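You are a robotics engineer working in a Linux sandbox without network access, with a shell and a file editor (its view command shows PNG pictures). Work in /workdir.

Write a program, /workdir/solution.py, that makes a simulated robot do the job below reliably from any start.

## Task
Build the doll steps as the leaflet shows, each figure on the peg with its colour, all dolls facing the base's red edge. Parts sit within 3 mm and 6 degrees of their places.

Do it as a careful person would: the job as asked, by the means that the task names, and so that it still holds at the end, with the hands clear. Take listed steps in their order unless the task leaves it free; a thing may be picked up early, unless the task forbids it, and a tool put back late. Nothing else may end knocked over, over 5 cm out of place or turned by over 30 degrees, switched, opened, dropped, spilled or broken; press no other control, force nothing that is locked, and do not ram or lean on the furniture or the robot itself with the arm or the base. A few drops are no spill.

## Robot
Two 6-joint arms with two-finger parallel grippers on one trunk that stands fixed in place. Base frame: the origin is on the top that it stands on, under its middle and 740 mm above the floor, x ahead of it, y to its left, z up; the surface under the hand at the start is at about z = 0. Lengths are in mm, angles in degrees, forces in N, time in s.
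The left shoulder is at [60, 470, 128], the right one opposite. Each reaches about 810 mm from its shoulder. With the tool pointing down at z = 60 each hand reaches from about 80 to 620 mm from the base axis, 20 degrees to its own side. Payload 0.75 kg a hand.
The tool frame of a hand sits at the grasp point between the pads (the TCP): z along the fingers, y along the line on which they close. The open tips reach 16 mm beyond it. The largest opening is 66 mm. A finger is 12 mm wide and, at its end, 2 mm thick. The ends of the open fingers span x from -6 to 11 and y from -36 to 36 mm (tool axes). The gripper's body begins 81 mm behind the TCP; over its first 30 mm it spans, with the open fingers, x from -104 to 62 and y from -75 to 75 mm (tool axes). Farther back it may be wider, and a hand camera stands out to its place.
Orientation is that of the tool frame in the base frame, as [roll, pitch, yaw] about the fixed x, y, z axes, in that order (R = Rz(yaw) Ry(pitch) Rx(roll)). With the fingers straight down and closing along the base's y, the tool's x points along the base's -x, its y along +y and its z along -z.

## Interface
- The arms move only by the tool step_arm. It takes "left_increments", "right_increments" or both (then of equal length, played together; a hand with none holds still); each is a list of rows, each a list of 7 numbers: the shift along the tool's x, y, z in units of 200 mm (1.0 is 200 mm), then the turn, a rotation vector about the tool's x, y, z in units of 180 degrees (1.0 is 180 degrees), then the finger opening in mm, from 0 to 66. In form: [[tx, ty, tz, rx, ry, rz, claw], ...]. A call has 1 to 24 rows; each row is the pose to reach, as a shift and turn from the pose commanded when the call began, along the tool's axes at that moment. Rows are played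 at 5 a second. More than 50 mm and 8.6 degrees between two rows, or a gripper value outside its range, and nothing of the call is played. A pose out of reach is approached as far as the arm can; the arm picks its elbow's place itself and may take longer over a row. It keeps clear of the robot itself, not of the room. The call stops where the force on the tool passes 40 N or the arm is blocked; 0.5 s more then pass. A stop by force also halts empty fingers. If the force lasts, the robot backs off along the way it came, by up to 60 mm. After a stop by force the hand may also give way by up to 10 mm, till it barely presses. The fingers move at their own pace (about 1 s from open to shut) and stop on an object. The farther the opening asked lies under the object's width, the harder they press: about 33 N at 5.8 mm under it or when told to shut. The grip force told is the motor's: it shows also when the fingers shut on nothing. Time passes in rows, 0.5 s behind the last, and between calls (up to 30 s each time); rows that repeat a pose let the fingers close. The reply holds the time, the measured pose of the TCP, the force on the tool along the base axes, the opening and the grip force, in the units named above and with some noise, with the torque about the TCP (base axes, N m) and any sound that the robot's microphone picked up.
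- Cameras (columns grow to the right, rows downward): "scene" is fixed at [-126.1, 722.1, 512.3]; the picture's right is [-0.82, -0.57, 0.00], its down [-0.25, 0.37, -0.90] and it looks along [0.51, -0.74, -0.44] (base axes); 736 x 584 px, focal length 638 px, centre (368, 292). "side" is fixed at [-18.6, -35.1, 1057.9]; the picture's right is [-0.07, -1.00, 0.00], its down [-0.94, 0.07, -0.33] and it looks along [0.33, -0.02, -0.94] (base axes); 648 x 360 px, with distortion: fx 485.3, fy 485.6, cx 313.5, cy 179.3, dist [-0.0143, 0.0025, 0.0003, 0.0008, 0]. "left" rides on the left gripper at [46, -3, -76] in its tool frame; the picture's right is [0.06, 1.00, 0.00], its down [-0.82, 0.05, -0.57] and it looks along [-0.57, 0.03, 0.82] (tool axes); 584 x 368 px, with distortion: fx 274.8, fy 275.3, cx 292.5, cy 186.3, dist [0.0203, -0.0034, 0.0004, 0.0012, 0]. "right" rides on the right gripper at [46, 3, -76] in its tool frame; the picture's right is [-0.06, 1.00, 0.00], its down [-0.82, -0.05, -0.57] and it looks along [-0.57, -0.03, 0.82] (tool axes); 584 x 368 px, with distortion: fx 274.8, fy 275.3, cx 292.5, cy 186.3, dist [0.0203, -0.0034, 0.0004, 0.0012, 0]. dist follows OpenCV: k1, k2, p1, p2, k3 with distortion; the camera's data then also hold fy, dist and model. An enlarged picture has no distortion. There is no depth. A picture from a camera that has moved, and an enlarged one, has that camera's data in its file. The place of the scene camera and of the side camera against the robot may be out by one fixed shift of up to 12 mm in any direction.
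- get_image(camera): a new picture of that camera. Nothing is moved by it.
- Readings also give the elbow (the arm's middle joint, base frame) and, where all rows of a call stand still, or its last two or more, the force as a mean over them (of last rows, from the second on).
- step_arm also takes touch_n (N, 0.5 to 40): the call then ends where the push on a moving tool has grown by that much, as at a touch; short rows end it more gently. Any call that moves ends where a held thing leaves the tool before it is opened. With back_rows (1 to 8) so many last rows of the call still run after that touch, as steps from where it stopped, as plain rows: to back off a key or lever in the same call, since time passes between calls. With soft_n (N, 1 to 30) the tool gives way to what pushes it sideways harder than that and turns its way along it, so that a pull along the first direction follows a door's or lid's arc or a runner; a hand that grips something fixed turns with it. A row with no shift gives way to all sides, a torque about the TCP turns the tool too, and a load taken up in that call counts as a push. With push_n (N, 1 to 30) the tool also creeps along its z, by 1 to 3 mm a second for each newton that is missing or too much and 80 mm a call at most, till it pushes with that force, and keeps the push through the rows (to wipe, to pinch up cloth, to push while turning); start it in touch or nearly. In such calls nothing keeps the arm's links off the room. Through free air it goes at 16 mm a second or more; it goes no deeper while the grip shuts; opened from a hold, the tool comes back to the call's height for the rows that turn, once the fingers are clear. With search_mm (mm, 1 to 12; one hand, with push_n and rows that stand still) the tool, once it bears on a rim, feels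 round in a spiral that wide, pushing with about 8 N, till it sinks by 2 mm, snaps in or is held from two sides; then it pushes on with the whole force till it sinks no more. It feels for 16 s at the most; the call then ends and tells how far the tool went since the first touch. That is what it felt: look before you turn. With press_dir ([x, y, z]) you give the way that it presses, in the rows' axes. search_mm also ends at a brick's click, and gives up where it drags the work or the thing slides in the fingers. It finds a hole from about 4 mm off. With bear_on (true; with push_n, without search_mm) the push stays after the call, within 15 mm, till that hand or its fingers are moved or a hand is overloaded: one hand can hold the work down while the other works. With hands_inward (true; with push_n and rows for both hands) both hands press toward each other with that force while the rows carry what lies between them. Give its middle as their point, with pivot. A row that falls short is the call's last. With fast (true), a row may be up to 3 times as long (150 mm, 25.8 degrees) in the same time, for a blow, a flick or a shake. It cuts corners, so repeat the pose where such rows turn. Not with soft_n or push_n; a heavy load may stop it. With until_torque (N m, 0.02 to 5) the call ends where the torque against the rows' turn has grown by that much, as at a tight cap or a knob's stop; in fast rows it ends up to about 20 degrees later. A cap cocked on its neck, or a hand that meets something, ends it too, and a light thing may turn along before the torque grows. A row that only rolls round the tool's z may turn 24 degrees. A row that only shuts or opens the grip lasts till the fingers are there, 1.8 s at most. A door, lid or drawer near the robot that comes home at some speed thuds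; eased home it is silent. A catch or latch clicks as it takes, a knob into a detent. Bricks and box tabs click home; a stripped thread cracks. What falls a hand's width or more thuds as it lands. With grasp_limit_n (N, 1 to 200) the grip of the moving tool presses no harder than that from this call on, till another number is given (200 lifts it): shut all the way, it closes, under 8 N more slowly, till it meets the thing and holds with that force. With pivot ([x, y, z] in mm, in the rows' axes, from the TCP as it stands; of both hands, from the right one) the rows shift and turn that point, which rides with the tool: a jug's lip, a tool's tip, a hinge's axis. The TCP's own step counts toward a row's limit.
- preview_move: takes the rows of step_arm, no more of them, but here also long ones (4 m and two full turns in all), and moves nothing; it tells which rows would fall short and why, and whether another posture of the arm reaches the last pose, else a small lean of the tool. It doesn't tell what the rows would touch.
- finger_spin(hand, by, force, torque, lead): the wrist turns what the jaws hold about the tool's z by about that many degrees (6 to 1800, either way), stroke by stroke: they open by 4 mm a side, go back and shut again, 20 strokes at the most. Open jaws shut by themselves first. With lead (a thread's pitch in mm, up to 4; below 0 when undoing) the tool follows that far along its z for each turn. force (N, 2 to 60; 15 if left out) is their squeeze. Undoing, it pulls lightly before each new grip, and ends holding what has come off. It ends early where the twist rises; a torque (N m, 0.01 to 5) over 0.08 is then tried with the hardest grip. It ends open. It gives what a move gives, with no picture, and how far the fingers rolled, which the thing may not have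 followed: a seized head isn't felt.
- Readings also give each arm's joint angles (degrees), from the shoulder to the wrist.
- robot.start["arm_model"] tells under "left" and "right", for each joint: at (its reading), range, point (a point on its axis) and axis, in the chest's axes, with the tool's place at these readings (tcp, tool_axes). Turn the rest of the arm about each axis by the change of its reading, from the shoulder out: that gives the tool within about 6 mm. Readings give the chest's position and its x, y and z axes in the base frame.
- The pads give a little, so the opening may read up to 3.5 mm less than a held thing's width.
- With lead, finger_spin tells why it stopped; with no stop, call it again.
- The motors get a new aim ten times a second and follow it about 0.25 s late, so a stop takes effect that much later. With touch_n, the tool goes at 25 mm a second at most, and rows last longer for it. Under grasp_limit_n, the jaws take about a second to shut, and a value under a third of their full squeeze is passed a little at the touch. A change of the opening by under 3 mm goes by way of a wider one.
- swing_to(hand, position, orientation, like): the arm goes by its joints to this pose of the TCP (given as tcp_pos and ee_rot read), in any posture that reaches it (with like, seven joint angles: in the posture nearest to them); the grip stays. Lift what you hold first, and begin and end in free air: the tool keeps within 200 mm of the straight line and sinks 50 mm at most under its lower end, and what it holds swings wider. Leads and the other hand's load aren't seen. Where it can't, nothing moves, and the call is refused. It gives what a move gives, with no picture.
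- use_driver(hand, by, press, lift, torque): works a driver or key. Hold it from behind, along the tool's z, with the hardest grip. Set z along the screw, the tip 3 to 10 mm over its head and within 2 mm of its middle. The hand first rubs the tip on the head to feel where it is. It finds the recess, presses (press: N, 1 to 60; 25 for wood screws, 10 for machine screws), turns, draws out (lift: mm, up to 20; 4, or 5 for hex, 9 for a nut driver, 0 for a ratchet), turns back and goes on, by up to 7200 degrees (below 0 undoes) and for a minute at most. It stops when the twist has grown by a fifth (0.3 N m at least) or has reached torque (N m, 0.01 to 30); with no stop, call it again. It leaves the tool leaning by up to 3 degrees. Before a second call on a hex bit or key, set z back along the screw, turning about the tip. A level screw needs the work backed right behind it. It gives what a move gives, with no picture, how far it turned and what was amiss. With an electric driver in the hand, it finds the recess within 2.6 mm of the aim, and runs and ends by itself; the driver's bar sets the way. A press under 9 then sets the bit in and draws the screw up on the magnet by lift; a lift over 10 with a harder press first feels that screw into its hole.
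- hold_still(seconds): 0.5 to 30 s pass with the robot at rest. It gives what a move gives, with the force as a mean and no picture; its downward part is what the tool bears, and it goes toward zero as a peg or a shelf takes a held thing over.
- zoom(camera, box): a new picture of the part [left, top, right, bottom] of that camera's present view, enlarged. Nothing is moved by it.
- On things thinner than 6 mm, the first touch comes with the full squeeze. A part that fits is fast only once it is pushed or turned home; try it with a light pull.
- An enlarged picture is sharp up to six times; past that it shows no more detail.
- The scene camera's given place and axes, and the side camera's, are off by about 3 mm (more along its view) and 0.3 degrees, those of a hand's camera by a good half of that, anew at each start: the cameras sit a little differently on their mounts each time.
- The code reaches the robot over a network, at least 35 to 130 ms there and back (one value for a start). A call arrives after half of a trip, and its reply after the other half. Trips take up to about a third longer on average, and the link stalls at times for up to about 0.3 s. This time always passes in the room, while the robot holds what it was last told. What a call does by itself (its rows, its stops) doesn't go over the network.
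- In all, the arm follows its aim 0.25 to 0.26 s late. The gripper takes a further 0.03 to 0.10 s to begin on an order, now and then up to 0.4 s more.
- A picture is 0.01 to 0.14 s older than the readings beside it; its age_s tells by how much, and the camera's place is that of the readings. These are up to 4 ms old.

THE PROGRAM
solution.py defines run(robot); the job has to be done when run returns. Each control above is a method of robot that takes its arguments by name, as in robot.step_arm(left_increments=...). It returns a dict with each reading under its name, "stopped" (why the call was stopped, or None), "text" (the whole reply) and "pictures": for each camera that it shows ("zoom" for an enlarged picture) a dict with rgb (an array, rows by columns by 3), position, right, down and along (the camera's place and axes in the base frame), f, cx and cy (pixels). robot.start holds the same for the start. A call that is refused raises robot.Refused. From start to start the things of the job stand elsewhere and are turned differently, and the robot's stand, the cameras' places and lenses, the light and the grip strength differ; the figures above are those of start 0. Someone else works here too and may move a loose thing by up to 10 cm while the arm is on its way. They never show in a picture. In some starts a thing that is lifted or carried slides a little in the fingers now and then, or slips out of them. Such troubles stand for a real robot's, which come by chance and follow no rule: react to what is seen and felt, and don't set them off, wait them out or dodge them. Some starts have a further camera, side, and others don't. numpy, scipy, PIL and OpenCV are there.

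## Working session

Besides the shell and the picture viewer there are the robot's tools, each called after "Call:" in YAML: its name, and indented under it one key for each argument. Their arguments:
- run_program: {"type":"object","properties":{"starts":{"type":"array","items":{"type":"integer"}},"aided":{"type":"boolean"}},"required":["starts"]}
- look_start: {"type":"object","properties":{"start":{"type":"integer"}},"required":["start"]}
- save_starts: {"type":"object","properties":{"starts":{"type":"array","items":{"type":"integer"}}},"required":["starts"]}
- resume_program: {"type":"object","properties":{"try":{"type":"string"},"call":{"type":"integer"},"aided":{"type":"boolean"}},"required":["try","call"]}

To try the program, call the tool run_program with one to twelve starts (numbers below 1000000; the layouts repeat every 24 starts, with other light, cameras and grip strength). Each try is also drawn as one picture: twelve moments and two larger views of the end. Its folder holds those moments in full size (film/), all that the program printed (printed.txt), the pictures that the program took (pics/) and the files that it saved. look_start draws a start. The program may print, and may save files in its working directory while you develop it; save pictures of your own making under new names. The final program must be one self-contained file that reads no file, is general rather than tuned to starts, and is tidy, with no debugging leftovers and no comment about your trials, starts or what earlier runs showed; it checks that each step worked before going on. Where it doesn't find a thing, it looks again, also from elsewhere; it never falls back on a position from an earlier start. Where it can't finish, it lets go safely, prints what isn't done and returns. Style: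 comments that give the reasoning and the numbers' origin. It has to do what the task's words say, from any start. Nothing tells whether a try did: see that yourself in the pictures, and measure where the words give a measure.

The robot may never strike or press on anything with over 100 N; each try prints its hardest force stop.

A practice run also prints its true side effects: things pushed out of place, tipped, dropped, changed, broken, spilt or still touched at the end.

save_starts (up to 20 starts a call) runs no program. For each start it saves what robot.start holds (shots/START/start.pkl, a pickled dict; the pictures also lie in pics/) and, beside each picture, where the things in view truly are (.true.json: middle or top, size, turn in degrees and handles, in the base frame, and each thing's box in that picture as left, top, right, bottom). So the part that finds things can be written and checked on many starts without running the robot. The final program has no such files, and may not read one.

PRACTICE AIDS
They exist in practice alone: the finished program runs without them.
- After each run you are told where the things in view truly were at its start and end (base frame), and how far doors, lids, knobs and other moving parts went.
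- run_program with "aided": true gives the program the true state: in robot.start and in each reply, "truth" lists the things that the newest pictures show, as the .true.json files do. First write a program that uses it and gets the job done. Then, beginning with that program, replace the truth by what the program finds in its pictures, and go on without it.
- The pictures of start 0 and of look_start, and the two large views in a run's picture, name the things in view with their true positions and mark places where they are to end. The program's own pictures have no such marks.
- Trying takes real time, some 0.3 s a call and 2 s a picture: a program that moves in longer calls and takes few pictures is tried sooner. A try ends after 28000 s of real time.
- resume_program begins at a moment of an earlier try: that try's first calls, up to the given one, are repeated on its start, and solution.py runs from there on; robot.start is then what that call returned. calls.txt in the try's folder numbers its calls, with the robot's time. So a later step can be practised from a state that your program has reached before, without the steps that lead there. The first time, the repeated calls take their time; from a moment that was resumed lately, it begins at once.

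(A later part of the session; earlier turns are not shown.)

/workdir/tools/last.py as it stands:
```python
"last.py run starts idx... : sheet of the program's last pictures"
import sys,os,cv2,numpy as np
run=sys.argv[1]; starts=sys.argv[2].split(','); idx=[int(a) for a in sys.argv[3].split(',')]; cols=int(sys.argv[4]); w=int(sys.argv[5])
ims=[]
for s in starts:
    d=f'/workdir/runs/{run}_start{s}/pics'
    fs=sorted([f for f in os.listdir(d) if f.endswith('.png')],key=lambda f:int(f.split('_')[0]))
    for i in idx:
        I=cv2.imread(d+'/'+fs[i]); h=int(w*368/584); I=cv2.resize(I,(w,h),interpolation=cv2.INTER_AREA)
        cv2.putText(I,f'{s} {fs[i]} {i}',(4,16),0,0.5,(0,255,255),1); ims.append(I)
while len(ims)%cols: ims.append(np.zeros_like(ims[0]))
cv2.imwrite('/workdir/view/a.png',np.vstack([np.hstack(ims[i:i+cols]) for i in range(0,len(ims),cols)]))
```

Call:
run_program:
  starts: [168,169,170,171,172,173,174,175,176,177,178,179]

```text
start 168: the program ran to its end; ended at 1160 s after 1169 calls; force stops 0; side effects: none; picture: runs/037_start168/film.png
truly, at the start (base frame, mm): grooved base middle [342.0, 3.0, 28.0], turned -91.0 degrees; stepped side middle [433.0, -183.0, 78.0], turned -91.0 degrees; stepped side middle [432.0, -238.0, 78.0], turned -91.0 degrees; green tread middle [411.0, 298.0, 35.0], turned -91.0 degrees; yellow doll middle [185.0, 59.0, 30.0], turned 30.0 degrees; blue doll middle [248.0, -283.0, 48.0], turned -171.0 degrees; pink doll middle [464.0, -418.0, 48.0], turned -118.0 degrees; white doll middle [148.0, -77.0, 30.0], turned 142.0 degrees; yellow tread middle [243.0, 299.0, 35.0], turned -91.0 degrees; purple doll middle [318.0, -422.0, 48.0], turned -26.0 degrees; green doll middle [157.0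, -197.0, 12.0], turned 64.0 degrees; orange doll middle [509.0, 26.0, 48.0], turned -141.0 degrees; red tread middle [327.0, 298.0, 35.0], turned -91.0 degrees; red doll middle [187.0, -462.0, 35.0], turned -176.0 degrees; toy water pot middle [124.0, -231.0, 13.0], turned -96.0 degrees; black doll middle [130.0, -149.0, 35.0], turned 120.0 degrees
truly, at the end (base frame, mm): grooved base middle [329.0, 4.0, 28.0], turned -33.0 degrees; stepped side middle [235.0, 66.0, 89.0], turned -33.0 degrees; stepped side middle [423.0, -57.0, 89.0], turned -33.0 degrees; green tread middle [300.0, -41.0, 73.0], turned -33.0 degrees; yellow doll middle [227.0, 1.0, 103.0], turned -35.0 degrees; blue doll middle [273.0, -30.0, 103.0], turned -33.0 degrees; pink doll middle [320.0, -60.0, 103.0], turned -33.0 degrees; white doll middle [367.0, -92.0, 103.0], turned -33.0 degrees; yellow tread middle [329.0, 5.0, 109.0], turned -33.0 degrees; purple doll middle [270.0, 36.0, 139.0], turned -33.0 degrees; green doll middle [325.0, 0.0, 139.0], turned -33.0 degrees; orange doll middle [381.0, -36.0, 139.0], turned -34.0 degrees; red tread middle [359.0, 49.0, 145.0], turned -33.0 degrees; red doll middle [300.0, 80.0, 179.0], turned -33.0 degrees; toy water pot middle [356.0, 44.0, 175.0], turned -161.0 degrees; black doll middle [411.0, 8.0, 180.0], turned -33.0 degrees
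Trying again, as the right arm stopped in row 1 (right hand): the held thing left the tool; the commanded pose is now the measured one.
The doll steps are built.

start 169: the program ran to its end; ended at 1663 s after 1871 calls; force stops 0; side effects: none; picture: runs/037_start169/film.png
truly, at the start (base frame, mm): grooved base middle [335.0, -14.0, 28.0], turned -88.0 degrees; stepped side middle [432.0, -196.0, 78.0], turned -88.0 degrees; stepped side middle [433.0, -251.0, 78.0], turned -88.0 degrees; green tread middle [392.0, 283.0, 35.0], turned -88.0 degrees; yellow doll middle [458.0, 79.0, 48.0], turned -3.0 degrees; blue doll middle [339.0, -310.0, 48.0], turned 48.0 degrees; pink doll middle [344.0, -383.0, 48.0], turned -107.0 degrees; white doll middle [210.0, -72.0, 48.0], turned -55.0 degrees; yellow tread middle [224.0, 278.0, 35.0], turned -88.0 degrees; purple doll middle [147.0, -289.0, 30.0], turned -14.0 degrees; green doll middle [251.0, -526.0, 30.0], turned -126.0 degrees; orange doll middle [146.0, -168.0, 12.0], turned 97.0 degrees; red tread middle [308.0, 280.0, 35.0], turned -88.0 degrees; red doll middle [486.0, -133.0, 53.0], turned 145.0 degrees; toy water pot middle [214.0, -467.0, 30.0], turned 15.0 degrees; black doll middle [305.0, -212.0, 53.0], turned -144.0 degrees
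truly, at the end (base frame, mm): grooved base middle [326.0, -4.0, 28.0], turned -30.0 degrees; stepped side middle [229.0, 53.0, 89.0], turned -30.0 degrees; stepped side middle [422.0, -60.0, 89.0], turned -31.0 degrees; green tread middle [298.0, -49.0, 73.0], turned -30.0 degrees; yellow doll middle [222.0, -12.0, 103.0], turned -31.0 degrees; blue doll middle [271.0, -40.0, 103.0], turned -30.0 degrees; pink doll middle [319.0, -68.0, 103.0], turned -31.0 degrees; white doll middle [367.0, -97.0, 103.0], turned -30.0 degrees; yellow tread middle [325.0, -3.0, 109.0], turned -30.0 degrees; purple doll middle [265.0, 25.0, 139.0], turned -31.0 degrees; green doll middle [322.0, -8.0, 139.0], turned -31.0 degrees; orange doll middle [379.0, -41.0, 139.0], turned -32.0 degrees; red tread middle [353.0, 43.0, 145.0], turned -30.0 degrees; red doll middle [293.0, 71.0, 179.0], turned -30.0 degrees; toy water pot middle [350.0, 38.0, 175.0], turned -155.0 degrees; black doll middle [407.0, 4.0, 180.0], turned -31.0 degrees
The doll steps are built.

start 170: the program ran to its end; ended at 1204 s after 1245 calls; force stops 0; side effects: none; picture: runs/037_start170/film.png
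truly, at the start (base frame, mm): grooved base middle [342.0, 65.0, 28.0], turned -91.0 degrees; stepped side middle [431.0, -122.0, 78.0], turned -91.0 degrees; stepped side middle [430.0, -177.0, 78.0], turned -91.0 degrees; green tread middle [413.0, 359.0, 35.0], turned -91.0 degrees; yellow doll middle [204.0, 62.0, 48.0], turned -64.0 degrees; blue doll middle [503.0, 34.0, 48.0], turned 147.0 degrees; pink doll middle [146.0, -49.0, 12.0], turned 75.0 degrees; white doll middle [467.0, -54.0, 48.0], turned 138.0 degrees; yellow tread middle [245.0, 361.0, 35.0], turned -91.0 degrees; purple doll middle [269.0, -132.0, 48.0], turned 72.0 degrees; green doll middle [402.0, -310.0, 48.0], turned -141.0 degrees; orange doll middle [206.0, -244.0, 48.0], turned -7.0 degrees; red tread middle [329.0, 360.0, 35.0], turned -91.0 degrees; red doll middle [162.0, -140.0, 35.0], turned 98.0 degrees; toy water pot middle [152.0, -283.0, 30.0], turned -89.0 degrees; black doll middle [508.0, -229.0, 53.0], turned 158.0 degrees
truly, at the end (base frame, mm): grooved base middle [329.0, 55.0, 28.0], turned -31.0 degrees; stepped side middle [233.0, 114.0, 89.0], turned -31.0 degrees; stepped side middle [424.0, -3.0, 89.0], turned -31.0 degrees; green tread middle [301.0, 9.0, 73.0], turned -31.0 degrees; yellow doll middle [226.0, 49.0, 103.0], turned -31.0 degrees; blue doll middle [274.0, 19.0, 103.0], turned -32.0 degrees; pink doll middle [322.0, -10.0, 103.0], turned -32.0 degrees; white doll middle [370.0, -39.0, 103.0], turned -32.0 degrees; yellow tread middle [329.0, 57.0, 109.0], turned -31.0 degrees; purple doll middle [269.0, 86.0, 139.0], turned -32.0 degrees; green doll middle [326.0, 52.0, 139.0], turned -32.0 degrees; orange doll middle [382.0, 17.0, 139.0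], turned -31.0 degrees; red tread middle [357.0, 102.0, 145.0], turned -31.0 degrees; red doll middle [297.0, 130.0, 180.0], turned -31.0 degrees; toy water pot middle [353.0, 96.0, 175.0], turned 22.0 degrees; black doll middle [410.0, 62.0, 180.0], turned -31.0 degrees
The doll steps are built.

start 171: the program ran to its end; ended at 1030 s after 1179 calls; force stops 0; side effects: none; picture: runs/037_start171/film.png
truly, at the start (base frame, mm): grooved base middle [335.0, 8.0, 28.0], turned -90.0 degrees; stepped side middle [428.0, -177.0, 78.0], turned -90.0 degrees; stepped side middle [428.0, -232.0, 78.0], turned -90.0 degrees; green tread middle [400.0, 303.0, 35.0], turned -90.0 degrees; yellow doll middle [231.0, -236.0, 48.0], turned -177.0 degrees; blue doll middle [431.0, -487.0, 12.0], turned 175.0 degrees; pink doll middle [299.0, -246.0, 48.0], turned 9.0 degrees; white doll middle [433.0, -374.0, 48.0], turned 53.0 degrees; yellow tread middle [232.0, 303.0, 35.0], turned -90.0 degrees; purple doll middle [206.0, -49.0, 48.0], turned 8.0 degrees; green doll middle [154.0, -136.0, 30.0], turned -54.0 degrees; orange doll middle [474.0, -28.0, 48.0], turned 52.0 degrees; red tread middle [316.0, 303.0, 35.0], turned -90.0 degrees; red doll middle [494.0, -321.0, 53.0], turned 147.0 degrees; toy water pot middle [161.0, -254.0, 30.0], turned -39.0 degrees; black doll middle [553.0, -95.0, 35.0], turned 154.0 degrees
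truly, at the end (base frame, mm): grooved base middle [322.0, 2.0, 28.0], turned -32.0 degrees; stepped side middle [227.0, 61.0, 89.0], turned -32.0 degrees; stepped side middle [418.0, -56.0, 89.0], turned -32.0 degrees; green tread middle [295.0, -43.0, 73.0], turned -32.0 degrees; yellow doll middle [220.0, -4.0, 103.0], turned -31.0 degrees; blue doll middle [268.0, -33.0, 103.0], turned -32.0 degrees; pink doll middle [315.0, -62.0, 103.0], turned -32.0 degrees; white doll middle [363.0, -92.0, 103.0], turned -32.0 degrees; yellow tread middle [323.0, 3.0, 109.0], turned -32.0 degrees; purple doll middle [264.0, 32.0, 139.0], turned -32.0 degrees; green doll middle [320.0, -2.0, 139.0], turned -33.0 degrees; orange doll middle [376.0, -37.0, 139.0], turned -33.0 degrees; red tread middle [352.0, 48.0, 145.0], turned -32.0 degrees; red doll middle [292.0, 78.0, 179.0], turned -32.0 degrees; toy water pot middle [348.0, 44.0, 175.0], turned -26.0 degrees; black doll middle [405.0, 8.0, 180.0], turned -32.0 degrees
Trying again, as the left arm fell short of its aim.
The purple doll goes in with one camera on it.
The white doll goes in with one camera on it.
The pink doll goes in with one camera on it.
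The blue doll goes in with one camera on it.
The yellow doll goes in with one camera on it.
The doll steps are built.

start 172: the program ran to its end; ended at 1485 s after 1519 calls; force stops 0; side effects: none; picture: runs/037_start172/film.png
truly, at the start (base frame, mm): grooved base middle [329.0, 48.0, 28.0], turned -90.0 degrees; stepped side middle [421.0, -137.0, 78.0], turned -90.0 degrees; stepped side middle [421.0, -192.0, 78.0], turned -90.0 degrees; green tread middle [395.0, 343.0, 35.0], turned -90.0 degrees; yellow doll middle [147.0, -8.0, 30.0], turned -164.0 degrees; blue doll middle [492.0, -94.0, 48.0], turned 75.0 degrees; pink doll middle [539.0, -253.0, 30.0], turned 34.0 degrees; white doll middle [133.0, 35.0, 12.0], turned -107.0 degrees; yellow tread middle [227.0, 343.0, 35.0], turned -90.0 degrees; purple doll middle [169.0, -99.0, 30.0], turned -85.0 degrees; green doll middle [382.0, -323.0, 48.0], turned 145.0 degrees; orange doll middle [127.0, 111.0, 12.0], turned -89.0 degrees; red tread middle [311.0, 343.0, 35.0], turned -90.0 degrees; red doll middle [477.0, 32.0, 53.0], turned -104.0 degrees; toy water pot middle [145.0, -257.0, 30.0], turned -15.0 degrees; black doll middle [210.0, -411.0, 35.0], turned -12.0 degrees
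truly, at the end (base frame, mm): grooved base middle [319.0, 38.0, 28.0], turned -33.0 degrees; stepped side middle [225.0, 99.0, 89.0], turned -33.0 degrees; stepped side middle [414.0, -22.0, 89.0], turned -33.0 degrees; green tread middle [291.0, -6.0, 73.0], turned -33.0 degrees; yellow doll middle [217.0, 34.0, 103.0], turned -33.0 degrees; blue doll middle [264.0, 4.0, 103.0], turned -33.0 degrees; pink doll middle [311.0, -26.0, 103.0], turned -33.0 degrees; white doll middle [358.0, -56.0, 103.0], turned -33.0 degrees; yellow tread middle [320.0, 39.0, 109.0], turned -33.0 degrees; purple doll middle [261.0, 70.0, 139.0], turned -34.0 degrees; green doll middle [316.0, 35.0, 139.0], turned -32.0 degrees; orange doll middle [372.0, -1.0, 139.0], turned -33.0 degrees; red tread middle [349.0, 83.0, 145.0], turned -33.0 degrees; red doll middle [290.0, 113.0, 179.0], turned -33.0 degrees; toy water pot middle [345.0, 78.0, 175.0], turned -20.0 degrees; black doll middle [401.0, 42.0, 180.0], turned -32.0 degrees
The doll steps are built.

start 173: the program ran to its end; ended at 1088 s after 1125 calls; force stops 0; side effects: none; picture: runs/037_start173/film.png
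truly, at the start (base frame, mm): grooved base middle [205.0, -23.0, 28.0], turned 175.0 degrees; stepped side middle [421.0, -187.0, 78.0], turned -90.0 degrees; stepped side middle [421.0, -242.0, 78.0], turned -90.0 degrees; green tread middle [395.0, 293.0, 35.0], turned -90.0 degrees; yellow doll middle [139.0, -359.0, 30.0], turned 106.0 degrees; blue doll middle [227.0, -471.0, 30.0], turned -23.0 degrees; pink doll middle [324.0, -474.0, 30.0], turned 125.0 degrees; white doll middle [507.0, -292.0, 48.0], turned -63.0 degrees; yellow tread middle [227.0, 293.0, 35.0], turned -90.0 degrees; purple doll middle [538.0, -90.0, 30.0], turned 92.0 degrees; green doll middle [156.0, -178.0, 30.0], turned -171.0 degrees; orange doll middle [129.0, -291.0, 30.0], turned 96.0 degrees; red tread middle [311.0, 293.0, 35.0], turned -90.0 degrees; red doll middle [493.0, -346.0, 53.0], turned 126.0 degrees; toy water pot middle [423.0, -305.0, 48.0], turned -90.0 degrees; black doll middle [403.0, -417.0, 53.0], turned -83.0 degrees
truly, at the end (base frame, mm): grooved base middle [317.0, 4.0, 28.0], turned -31.0 degrees; stepped side middle [221.0, 63.0, 89.0], turned -31.0 degrees; stepped side middle [413.0, -54.0, 89.0], turned -31.0 degrees; green tread middle [289.0, -41.0, 73.0], turned -31.0 degrees; yellow doll middle [214.0, -2.0, 103.0], turned -32.0 degrees; blue doll middle [262.0, -31.0, 103.0], turned -32.0 degrees; pink doll middle [310.0, -60.0, 103.0], turned -30.0 degrees; white doll middle [357.0, -89.0, 103.0], turned -32.0 degrees; yellow tread middle [317.0, 5.0, 109.0], turned -31.0 degrees; purple doll middle [258.0, 35.0, 139.0], turned -32.0 degrees; green doll middle [314.0, 0.0, 139.0], turned -31.0 degrees; orange doll middle [370.0,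 -34.0, 139.0], turned -32.0 degrees; red tread middle [346.0, 51.0, 145.0], turned -31.0 degrees; red doll middle [286.0, 80.0, 179.0], turned -31.0 degrees; toy water pot middle [342.0, 46.0, 175.0], turned -56.0 degrees; black doll middle [398.0, 11.0, 180.0], turned -32.0 degrees
Trying again, as the fingers missed the base.
The doll steps are built.

start 174: the program ran to its end; ended at 1013 s after 1058 calls; force stops 0; side effects: none; picture: runs/037_start174/film.png
truly, at the start (base frame, mm): grooved base middle [280.0, -5.0, 28.0], turned 88.0 degrees; stepped side middle [421.0, -187.0, 78.0], turned -90.0 degrees; stepped side middle [421.0, -242.0, 78.0], turned -90.0 degrees; green tread middle [395.0, 293.0, 35.0], turned -90.0 degrees; yellow doll middle [130.0, 2.0, 30.0], turned 180.0 degrees; blue doll middle [425.0, -354.0, 48.0], turned 75.0 degrees; pink doll middle [246.0, -257.0, 48.0], turned -146.0 degrees; white doll middle [268.0, -448.0, 30.0], turned 151.0 degrees; yellow tread middle [227.0, 293.0, 35.0], turned -90.0 degrees; purple doll middle [131.0, -99.0, 30.0], turned 17.0 degrees; green doll middle [219.0, -333.0, 48.0], turned 93.0 degrees; orange doll middle [265.0, -385.0, 48.0], turned -171.0 degrees; red tread middle [311.0, 293.0, 35.0], turned -90.0 degrees; red doll middle [544.0, -117.0, 35.0], turned -123.0 degrees; toy water pot middle [158.0, -219.0, 30.0], turned -172.0 degrees; black doll middle [547.0, -172.0, 35.0], turned 159.0 degrees
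truly, at the end (base frame, mm): grooved base middle [316.0, 1.0, 28.0], turned -28.0 degrees; stepped side middle [217.0, 54.0, 89.0], turned -28.0 degrees; stepped side middle [415.0, -52.0, 89.0], turned -28.0 degrees; green tread middle [291.0, -47.0, 73.0], turned -28.0 degrees; yellow doll middle [215.0, -12.0, 103.0], turned -28.0 degrees; blue doll middle [264.0, -38.0, 103.0], turned -28.0 degrees; pink doll middle [313.0, -65.0, 103.0], turned -29.0 degrees; white doll middle [362.0, -91.0, 103.0], turned -29.0 degrees; yellow tread middle [317.0, 1.0, 109.0], turned -28.0 degrees; purple doll middle [256.0, 27.0, 139.0], turned -27.0 degrees; green doll middle [314.0, -4.0, 139.0], turned -29.0 degrees; orange doll middle [372.0, -35.0, 139.0], turned -29.0 degrees; red tread middle [342.0, 49.0, 145.0], turned -28.0 degrees; red doll middle [281.0, 75.0, 180.0], turned -29.0 degrees; toy water pot middle [339.0, 44.0, 175.0], turned -72.0 degrees; black doll middle [397.0, 12.0, 180.0], turned -29.0 degrees
Trying again, as no hand reaches the black doll.
The doll steps are built.

start 175: the program ran to its end; ended at 1255 s after 1391 calls; force stops 0; side effects: none; picture: runs/037_start175/film.png
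truly, at the start (base frame, mm): grooved base middle [329.0, -2.0, 28.0], turned -90.0 degrees; stepped side middle [421.0, -187.0, 78.0], turned -90.0 degrees; stepped side middle [421.0, -242.0, 78.0], turned -90.0 degrees; green tread middle [395.0, 293.0, 35.0], turned -90.0 degrees; yellow doll middle [389.0, -382.0, 48.0], turned 134.0 degrees; blue doll middle [356.0, -459.0, 30.0], turned 40.0 degrees; pink doll middle [131.0, -316.0, 30.0], turned -32.0 degrees; white doll middle [203.0, 68.0, 48.0], turned -68.0 degrees; yellow tread middle [227.0, 293.0, 35.0], turned -90.0 degrees; purple doll middle [467.0, -57.0, 48.0], turned -171.0 degrees; green doll middle [127.0, -139.0, 30.0], turned 171.0 degrees; orange doll middle [160.0, -198.0, 30.0], turned -44.0 degrees; red tread middle [311.0, 293.0, 35.0], turned -90.0 degrees; red doll middle [263.0, -504.0, 11.0], turned 153.0 degrees; toy water pot middle [203.0, -451.0, 30.0], turned -125.0 degrees; black doll middle [533.0, -290.0, 35.0], turned -160.0 degrees
truly, at the end (base frame, mm): grooved base middle [321.0, -1.0, 28.0], turned -33.0 degrees; stepped side middle [227.0, 61.0, 89.0], turned -33.0 degrees; stepped side middle [416.0, -61.0, 89.0], turned -33.0 degrees; green tread middle [292.0, -45.0, 73.0], turned -33.0 degrees; yellow doll middle [218.0, -4.0, 103.0], turned -33.0 degrees; blue doll middle [265.0, -34.0, 103.0], turned -34.0 degrees; pink doll middle [312.0, -65.0, 103.0], turned -34.0 degrees; white doll middle [359.0, -95.0, 103.0], turned -35.0 degrees; yellow tread middle [321.0, -1.0, 109.0], turned -33.0 degrees; purple doll middle [263.0, 30.0, 139.0], turned -33.0 degrees; green doll middle [318.0, -6.0, 139.0], turned -32.0 degrees; orange doll middle [373.0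, -42.0, 139.0], turned -34.0 degrees; red tread middle [351.0, 45.0, 145.0], turned -33.0 degrees; red doll middle [292.0, 76.0, 179.0], turned -33.0 degrees; toy water pot middle [347.0, 40.0, 175.0], turned 86.0 degrees; black doll middle [403.0, 4.0, 180.0], turned -33.0 degrees
Trying again, as no hand reaches the pot.
Trying again, as no hand reaches the pot.
Trying again, as no hand reaches the pot.
Trying again, as no hand reaches the pot.
The doll steps are built.

start 176: the program ran to its end; ended at 1367 s after 1500 calls; force stops 0; side effects: none; picture: runs/037_start176/film.png
truly, at the start (base frame, mm): grooved base middle [330.0, 27.0, 28.0], turned -90.0 degrees; stepped side middle [423.0, -158.0, 78.0], turned -90.0 degrees; stepped side middle [423.0, -213.0, 78.0], turned -90.0 degrees; green tread middle [395.0, 322.0, 35.0], turned -90.0 degrees; yellow doll middle [532.0, -88.0, 30.0], turned 70.0 degrees; blue doll middle [280.0, -460.0, 12.0], turned -162.0 degrees; pink doll middle [343.0, -323.0, 48.0], turned 124.0 degrees; white doll middle [159.0, -211.0, 30.0], turned 5.0 degrees; yellow tread middle [227.0, 321.0, 35.0], turned -90.0 degrees; purple doll middle [569.0, -11.0, 12.0], turned 78.0 degrees; green doll middle [140.0, -26.0, 12.0], turned -68.0 degrees; orange doll middle [204.0, 73.0, 48.0], turned -83.0 degrees; red tread middle [311.0, 322.0, 35.0], turned -90.0 degrees; red doll middle [199.0, -340.0, 53.0], turned -173.0 degrees; toy water pot middle [426.0, -313.0, 48.0], turned -79.0 degrees; black doll middle [150.0, -150.0, 35.0], turned 64.0 degrees
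truly, at the end (base frame, mm): grooved base middle [318.0, 19.0, 28.0], turned -31.0 degrees; stepped side middle [223.0, 78.0, 89.0], turned -31.0 degrees; stepped side middle [415.0, -38.0, 89.0], turned -31.0 degrees; green tread middle [291.0, -26.0, 73.0], turned -31.0 degrees; yellow doll middle [216.0, 13.0, 103.0], turned -31.0 degrees; blue doll middle [264.0, -16.0, 103.0], turned -32.0 degrees; pink doll middle [312.0, -45.0, 103.0], turned -31.0 degrees; white doll middle [359.0, -74.0, 103.0], turned -32.0 degrees; yellow tread middle [319.0, 19.0, 109.0], turned -31.0 degrees; purple doll middle [259.0, 48.0, 139.0], turned -32.0 degrees; green doll middle [316.0, 15.0, 139.0], turned -32.0 degrees; orange doll middle [372.0, -20.0, 139.0], turned -32.0 degrees; red tread middle [347.0, 65.0, 145.0], turned -31.0 degrees; red doll middle [287.0, 94.0, 180.0], turned -31.0 degrees; toy water pot middle [344.0, 60.0, 175.0], turned -52.0 degrees; black doll middle [401.0, 26.0, 180.0], turned -32.0 degrees
Trying again, as the right arm stopped in row 9 (right hand): the held thing left the tool; the commanded pose is now the measured one.
The doll steps are built.

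start 177: the program ran to its end; ended at 1201 s after 1284 calls; force stops 0; side effects: none; picture: runs/037_start177/film.png
truly, at the start (base frame, mm): grooved base middle [415.0, -1.0, 28.0], turned -103.0 degrees; stepped side middle [421.0, -187.0, 78.0], turned -90.0 degrees; stepped side middle [421.0, -242.0, 78.0], turned -90.0 degrees; green tread middle [395.0, 293.0, 35.0], turned -90.0 degrees; yellow doll middle [142.0, -125.0, 12.0], turned 129.0 degrees; blue doll middle [338.0, -412.0, 48.0], turned -117.0 degrees; pink doll middle [198.0, -476.0, 30.0], turned 36.0 degrees; white doll middle [259.0, -479.0, 30.0], turned -133.0 degrees; yellow tread middle [227.0, 293.0, 35.0], turned -90.0 degrees; purple doll middle [153.0, -305.0, 30.0], turned -14.0 degrees; green doll middle [244.0, -415.0, 48.0], turned -78.0 degrees; orange doll middle [237.0, 114.0, 48.0], turned -155.0 degrees; red tread middle [311.0, 293.0, 35.0], turned -90.0 degrees; red doll middle [468.0, -341.0, 53.0], turned -178.0 degrees; toy water pot middle [202.0, -243.0, 48.0], turned 52.0 degrees; black doll middle [218.0, 43.0, 53.0], turned 76.0 degrees
truly, at the end (base frame, mm): grooved base middle [322.0, 5.0, 28.0], turned -35.0 degrees; stepped side middle [230.0, 69.0, 89.0], turned -35.0 degrees; stepped side middle [414.0, -58.0, 89.0], turned -35.0 degrees; green tread middle [292.0, -39.0, 73.0], turned -35.0 degrees; yellow doll middle [220.0, 4.0, 103.0], turned -35.0 degrees; blue doll middle [266.0, -28.0, 103.0], turned -35.0 degrees; pink doll middle [312.0, -59.0, 103.0], turned -35.0 degrees; white doll middle [358.0, -91.0, 103.0], turned -34.0 degrees; yellow tread middle [322.0, 6.0, 109.0], turned -35.0 degrees; purple doll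 middle [264.0, 39.0, 139.0], turned -35.0 degrees; green doll middle [318.0, 1.0, 139.0], turned -35.0 degrees; orange doll middle [372.0, -37.0, 139.0], turned -36.0 degrees; red tread middle [353.0, 50.0, 145.0], turned -34.0 degrees; red doll middle [295.0, 82.0, 179.0], turned -34.0 degrees; toy water pot middle [350.0, 45.0, 175.0], turned -101.0 degrees; black doll middle [404.0, 8.0, 180.0], turned -35.0 degrees
Trying again, as the white doll is not where it was.
The doll steps are built.

start 178: the program ran to its end; ended at 1414 s after 1519 calls; force stops 0; side effects: none; picture: runs/037_start178/film.png
truly, at the start (base frame, mm): grooved base middle [341.0, 49.0, 28.0], turned 6.0 degrees; stepped side middle [419.0, -145.0, 78.0], turned -89.0 degrees; stepped side middle [420.0, -200.0, 78.0], turned -89.0 degrees; green tread middle [385.0, 334.0, 35.0], turned -89.0 degrees; yellow doll middle [439.0, -322.0, 48.0], turned -140.0 degrees; blue doll middle [279.0, -90.0, 48.0], turned -77.0 degrees; pink doll middle [236.0, -462.0, 30.0], turned -159.0 degrees; white doll middle [140.0, 49.0, 30.0], turned -105.0 degrees; yellow tread middle [217.0, 331.0, 35.0], turned -89.0 degrees; purple doll middle [342.0, -106.0, 48.0], turned 149.0 degrees; green doll middle [405.0, -89.0, 48.0], turned -96.0 degrees; orange doll middle [562.0, -31.0, 12.0], turned -107.0 degrees; red tread middle [301.0, 333.0, 35.0], turned -89.0 degrees; red doll middle [551.0, -260.0, 35.0], turned -75.0 degrees; toy water pot middle [380.0, -387.0, 48.0], turned -117.0 degrees; black doll middle [334.0, -288.0, 53.0], turned -74.0 degrees
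truly, at the end (base frame, mm): grooved base middle [309.0, 22.0, 28.0], turned -31.0 degrees; stepped side middle [213.0, 80.0, 89.0], turned -31.0 degrees; stepped side middle [406.0, -35.0, 89.0], turned -31.0 degrees; green tread middle [282.0, -23.0, 73.0], turned -31.0 degrees; yellow doll middle [206.0, 15.0, 103.0], turned -30.0 degrees; blue doll middle [254.0, -14.0, 103.0], turned -31.0 degrees; pink doll middle [303.0, -42.0, 103.0], turned -30.0 degrees; white doll middle [351.0, -71.0, 103.0], turned -32.0 degrees; yellow tread middle [310.0, 23.0, 109.0], turned -31.0 degrees; purple doll middle [250.0, 52.0, 139.0], turned -29.0 degrees; green doll middle [306.0, 18.0, 139.0], turned -32.0 degrees; orange doll middle [363.0, -16.0, 139.0], turned -32.0 degrees; red tread middle [337.0, 69.0, 145.0], turned -31.0 degrees; red doll middle [277.0, 97.0, 180.0], turned -31.0 degrees; toy water pot middle [334.0, 63.0, 175.0], turned -146.0 degrees; black doll middle [390.0, 30.0, 180.0], turned -31.0 degrees
Trying again, as the right arm stopped in row 16 (right hand): the held thing left the tool; the commanded pose is now the measured one.
The doll steps are built.

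start 179: the program ran to its end; ended at 1159 s after 1382 calls; force stops 0; side effects: none; picture: runs/037_start179/film.png
truly, at the start (base frame, mm): grooved base middle [329.0, 48.0, 28.0], turned -90.0 degrees; stepped side middle [421.0, -137.0, 78.0], turned -90.0 degrees; stepped side middle [421.0, -192.0, 78.0], turned -90.0 degrees; green tread middle [395.0, 343.0, 35.0], turned -90.0 degrees; yellow doll middle [551.0, -81.0, 30.0], turned 125.0 degrees; blue doll middle [430.0, -346.0, 48.0], turned -67.0 degrees; pink doll middle [295.0, -276.0, 48.0], turned 133.0 degrees; white doll middle [171.0, -206.0, 30.0], turned -95.0 degrees; yellow tread middle [227.0, 343.0, 35.0], turned -90.0 degrees; purple doll middle [147.0, 29.0, 30.0], turned 78.0 degrees; green doll middle [489.0, -256.0, 48.0], turned 24.0 degrees; orange doll middle [207.0, 32.0, 48.0], turned -2.0 degrees; red tread middle [311.0, 343.0, 35.0], turned -90.0 degrees; red doll middle [241.0, -149.0, 53.0], turned 118.0 degrees; toy water pot middle [308.0, -414.0, 30.0], turned -60.0 degrees; black doll middle [154.0, -281.0, 35.0], turned -30.0 degrees
truly, at the end (base frame, mm): grooved base middle [312.0, 41.0, 28.0], turned -32.0 degrees; stepped side middle [217.0, 100.0, 89.0], turned -32.0 degrees; stepped side middle [408.0, -17.0, 89.0], turned -31.0 degrees; green tread middle [285.0, -5.0, 73.0], turned -32.0 degrees; yellow doll middle [210.0, 34.0, 103.0], turned -31.0 degrees; blue doll middle [258.0, 4.0, 103.0], turned -32.0 degrees; pink doll middle [305.0, -25.0, 103.0], turned -31.0 degrees; white doll middle [353.0, -55.0, 103.0], turned -31.0 degrees; yellow tread middle [312.0, 42.0, 109.0], turned -31.0 degrees; purple doll middle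 [253.0, 71.0, 139.0], turned -32.0 degrees; green doll middle [309.0, 37.0, 139.0], turned -31.0 degrees; orange doll middle [366.0, 2.0, 139.0], turned -32.0 degrees; red tread middle [340.0, 87.0, 145.0], turned -32.0 degrees; red doll middle [281.0, 117.0, 180.0], turned -31.0 degrees; toy water pot middle [337.0, 82.0, 175.0], turned -58.0 degrees; black doll middle [393.0, 47.0, 180.0], turned -32.0 degrees
The doll steps are built.
```

```bash
cd /workdir; python3 tools/last.py 037 168,169,170,171,172,173,174,175,176,177,178,179 -1 3 520; sed -n 2440,2576p solution.py; cat runs/037_start175/printed.txt | cut -c1-200 | tail -20
```

```text
            if np.all(np.less(gap(level(), path[-1]), (5, 2.5))) or self.reach(arm, [goal], 15, [base]) < 0:
                break
            self.line(arm, goal, step=10)
            self.confirm([self.eyes.snap(arm)], base)
        self.release(arm, self.tray)
        base.put(level(), self.tray)
        return False

    def assemble(self, part):
        """One carry of a part toward its place, if it is not there yet."""
        self.examine(part)
        if self.check(part):
            return True
        arm = self.take(part, self.seat(part))
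        if arm is None:
            return False
        if part.kind == "pot":
            part.spin(np.arctan2(*-inv(part.local)[:2, 1][::-1]))
        for _ in range(0 if part.figure else 3):
            # An upright part that this hand can't seat is better taken anew from its rack than handed over.
            rackable = part.upright and self.can_put(arm, self.rack(part))
            if not (rackable or self.can_seat(arm, part, arm.grasp, self.seat(part))):
                arm = self.hand_over(arm)
        if part.yaw_doubt < 4 * DEG and self.can_seat(arm, part, arm.grasp, self.seat(part)):
            self.mount(arm, partial(self.seat, part), self.places[part][0])
            return self.check(part)
        self.put_aside(arm)
        return False

    def let_go(self, arm):
        """Frees a hand after a mishap. What it still holds is put aside, or else lowered where it is."""
        part = arm.held
        if part and abs(arm.width - arm.held_width) < 5 and part is not self.base:
            with suppress(NoWay):
                self.line(arm, shift(0, 0, 20) @ arm.hand.T, step=6)
            try:
                return self.put_aside(arm)
            except Trouble as trouble:
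                print(f"While putting it aside: {trouble}.")
        if arm.held:
            self.things.remove(part)
            R = rot_z(yaw_of(part.T)) if part.upright else part.T[:3, :3]
            rest = pose(R, self.ground().rest(part.shape, R[None], part.middle[None, :2])[0])
            self.things.append(part)
            if abs(arm.width - arm.held_width) < 5 and rest[2, 3] < part.T[2, 3]:
                with suppress(Trouble):
                    self.line(arm, rest @ arm.grasp.T, step=5)
            part.put(rest, self.tray)
            arm.held = None
        arm.play([arm.aim], max(arm.grip, arm.width + 12))
        if self.room_for(arm.balls(arm.q, arm.width)).min() < 25:
            with suppress(NoWay):
                self.line(arm, arm.hand.T @ shift(0, 0, -20), arm.hand.T @ BACK, step=10)

    def recover(self, part):
        """Looks for a part after a mishap, first where it should be."""
        if part in self.things:
            with suppress(Trouble):
                return self.inspect(part)
        self.seek(part)
        self.inspect(part)

    def persist(self, part, step, patience=6):
        """Repeats step(part) till it reports success, with a fresh look after each of so many mishaps."""
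        self.pending.add(part)
        mishaps, blocked, done = 0, 0, False
        for _ in range(14):
            try:
                if part.astray or part not in self.things:
                    self.recover(part)
                part.astray = False
                done = step(part)
            except Trouble as trouble:
                print(f"Trying again, as {trouble}.")
                reply = self.robot.hold_still(seconds=1)
                for arm in sorted(self.arms, key=lambda a: a.held is not None):
                    arm.take(reply)
                    with suppress(Trouble):
                        self.let_go(arm)
                # What was twice out of reach or out of sight will be so a third time.
                blocked += isinstance(trouble, NoWay) or part not in self.things
                part.astray, mishaps = True, mishaps + 1
            if done or mishaps == patience or blocked == 2:
                break
        self.pending.remove(part)
        return done

    def review(self, part):
        self.inspect(part)
        return self.check(part) or self.assemble(part)

    def review_steps(self):
        """Measures the treads and the arch once more, from afar and with room for them to have moved."""
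        parts, front = [p for p in (*self.treads, self.arch) if p.seated], yaw_of(self.base.T) + np.pi / 2
        points = np.vstack([p.corners(-3) for p in parts])
        arm, _ = self.look(points, (300, 360), lambda heading: abs(wrap(heading - front)), self.places)
        result = self.measure([self.eyes.snap(arm)], {p: p.doubt(p.T, 2, 1.5) for p in parts})
        for part in parts:
            part.seated = self.check(part) and (result.seen[part] < 20 or result.support[part] > 0.3)
        # A tread can't be taken off again under all that it carries, but the arch can.
        if not self.arch.seated:
            self.arch.astray = True
            self.persist(self.arch, self.assemble)

    def build(self):
        for arm in self.arms:
            arm.sync()
        self.take_stock()
        self.clear_figures()
        if not (self.persist(self.base, self.set_base) and all(self.persist(s, self.assemble) for s in self.sides)):
            return
        # With the sides out of their rack, the figures that stood behind them can be reached.
        self.clear_figures()
        self.rake_figures()
        for part in self.places:
            # Figures stand each for itself; all else carries what follows.
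            if not self.persist(part, self.assemble) and part.kind in ("side", "tread"):
                return
        # A later move may have brushed something, or a figure may have fallen on it.
        for figure in self.figures.values():
            self.persist(figure, self.review)
        self.review_steps()


def run(robot):
    job = Job(robot)
    try:
        job.build()
    except (Trouble, robot.Refused, np.linalg.LinAlgError) as trouble:
        print(f"Giving up: {trouble}.")
    for arm in job.arms:
        with suppress(Trouble):
            if arm.held:
                job.let_go(arm)
            job.park(arm)
    missing = [part.name for part in job.places if not part.seated]
    print("Not in place: " + ", ".join(missing) + "." if missing else "The doll steps are built.")
Trying again, as no hand reaches the pot.
Trying again, as no hand reaches the pot.
Trying again, as no hand reaches the pot.
Trying again, as no hand reaches the pot.
The doll steps are built.
```

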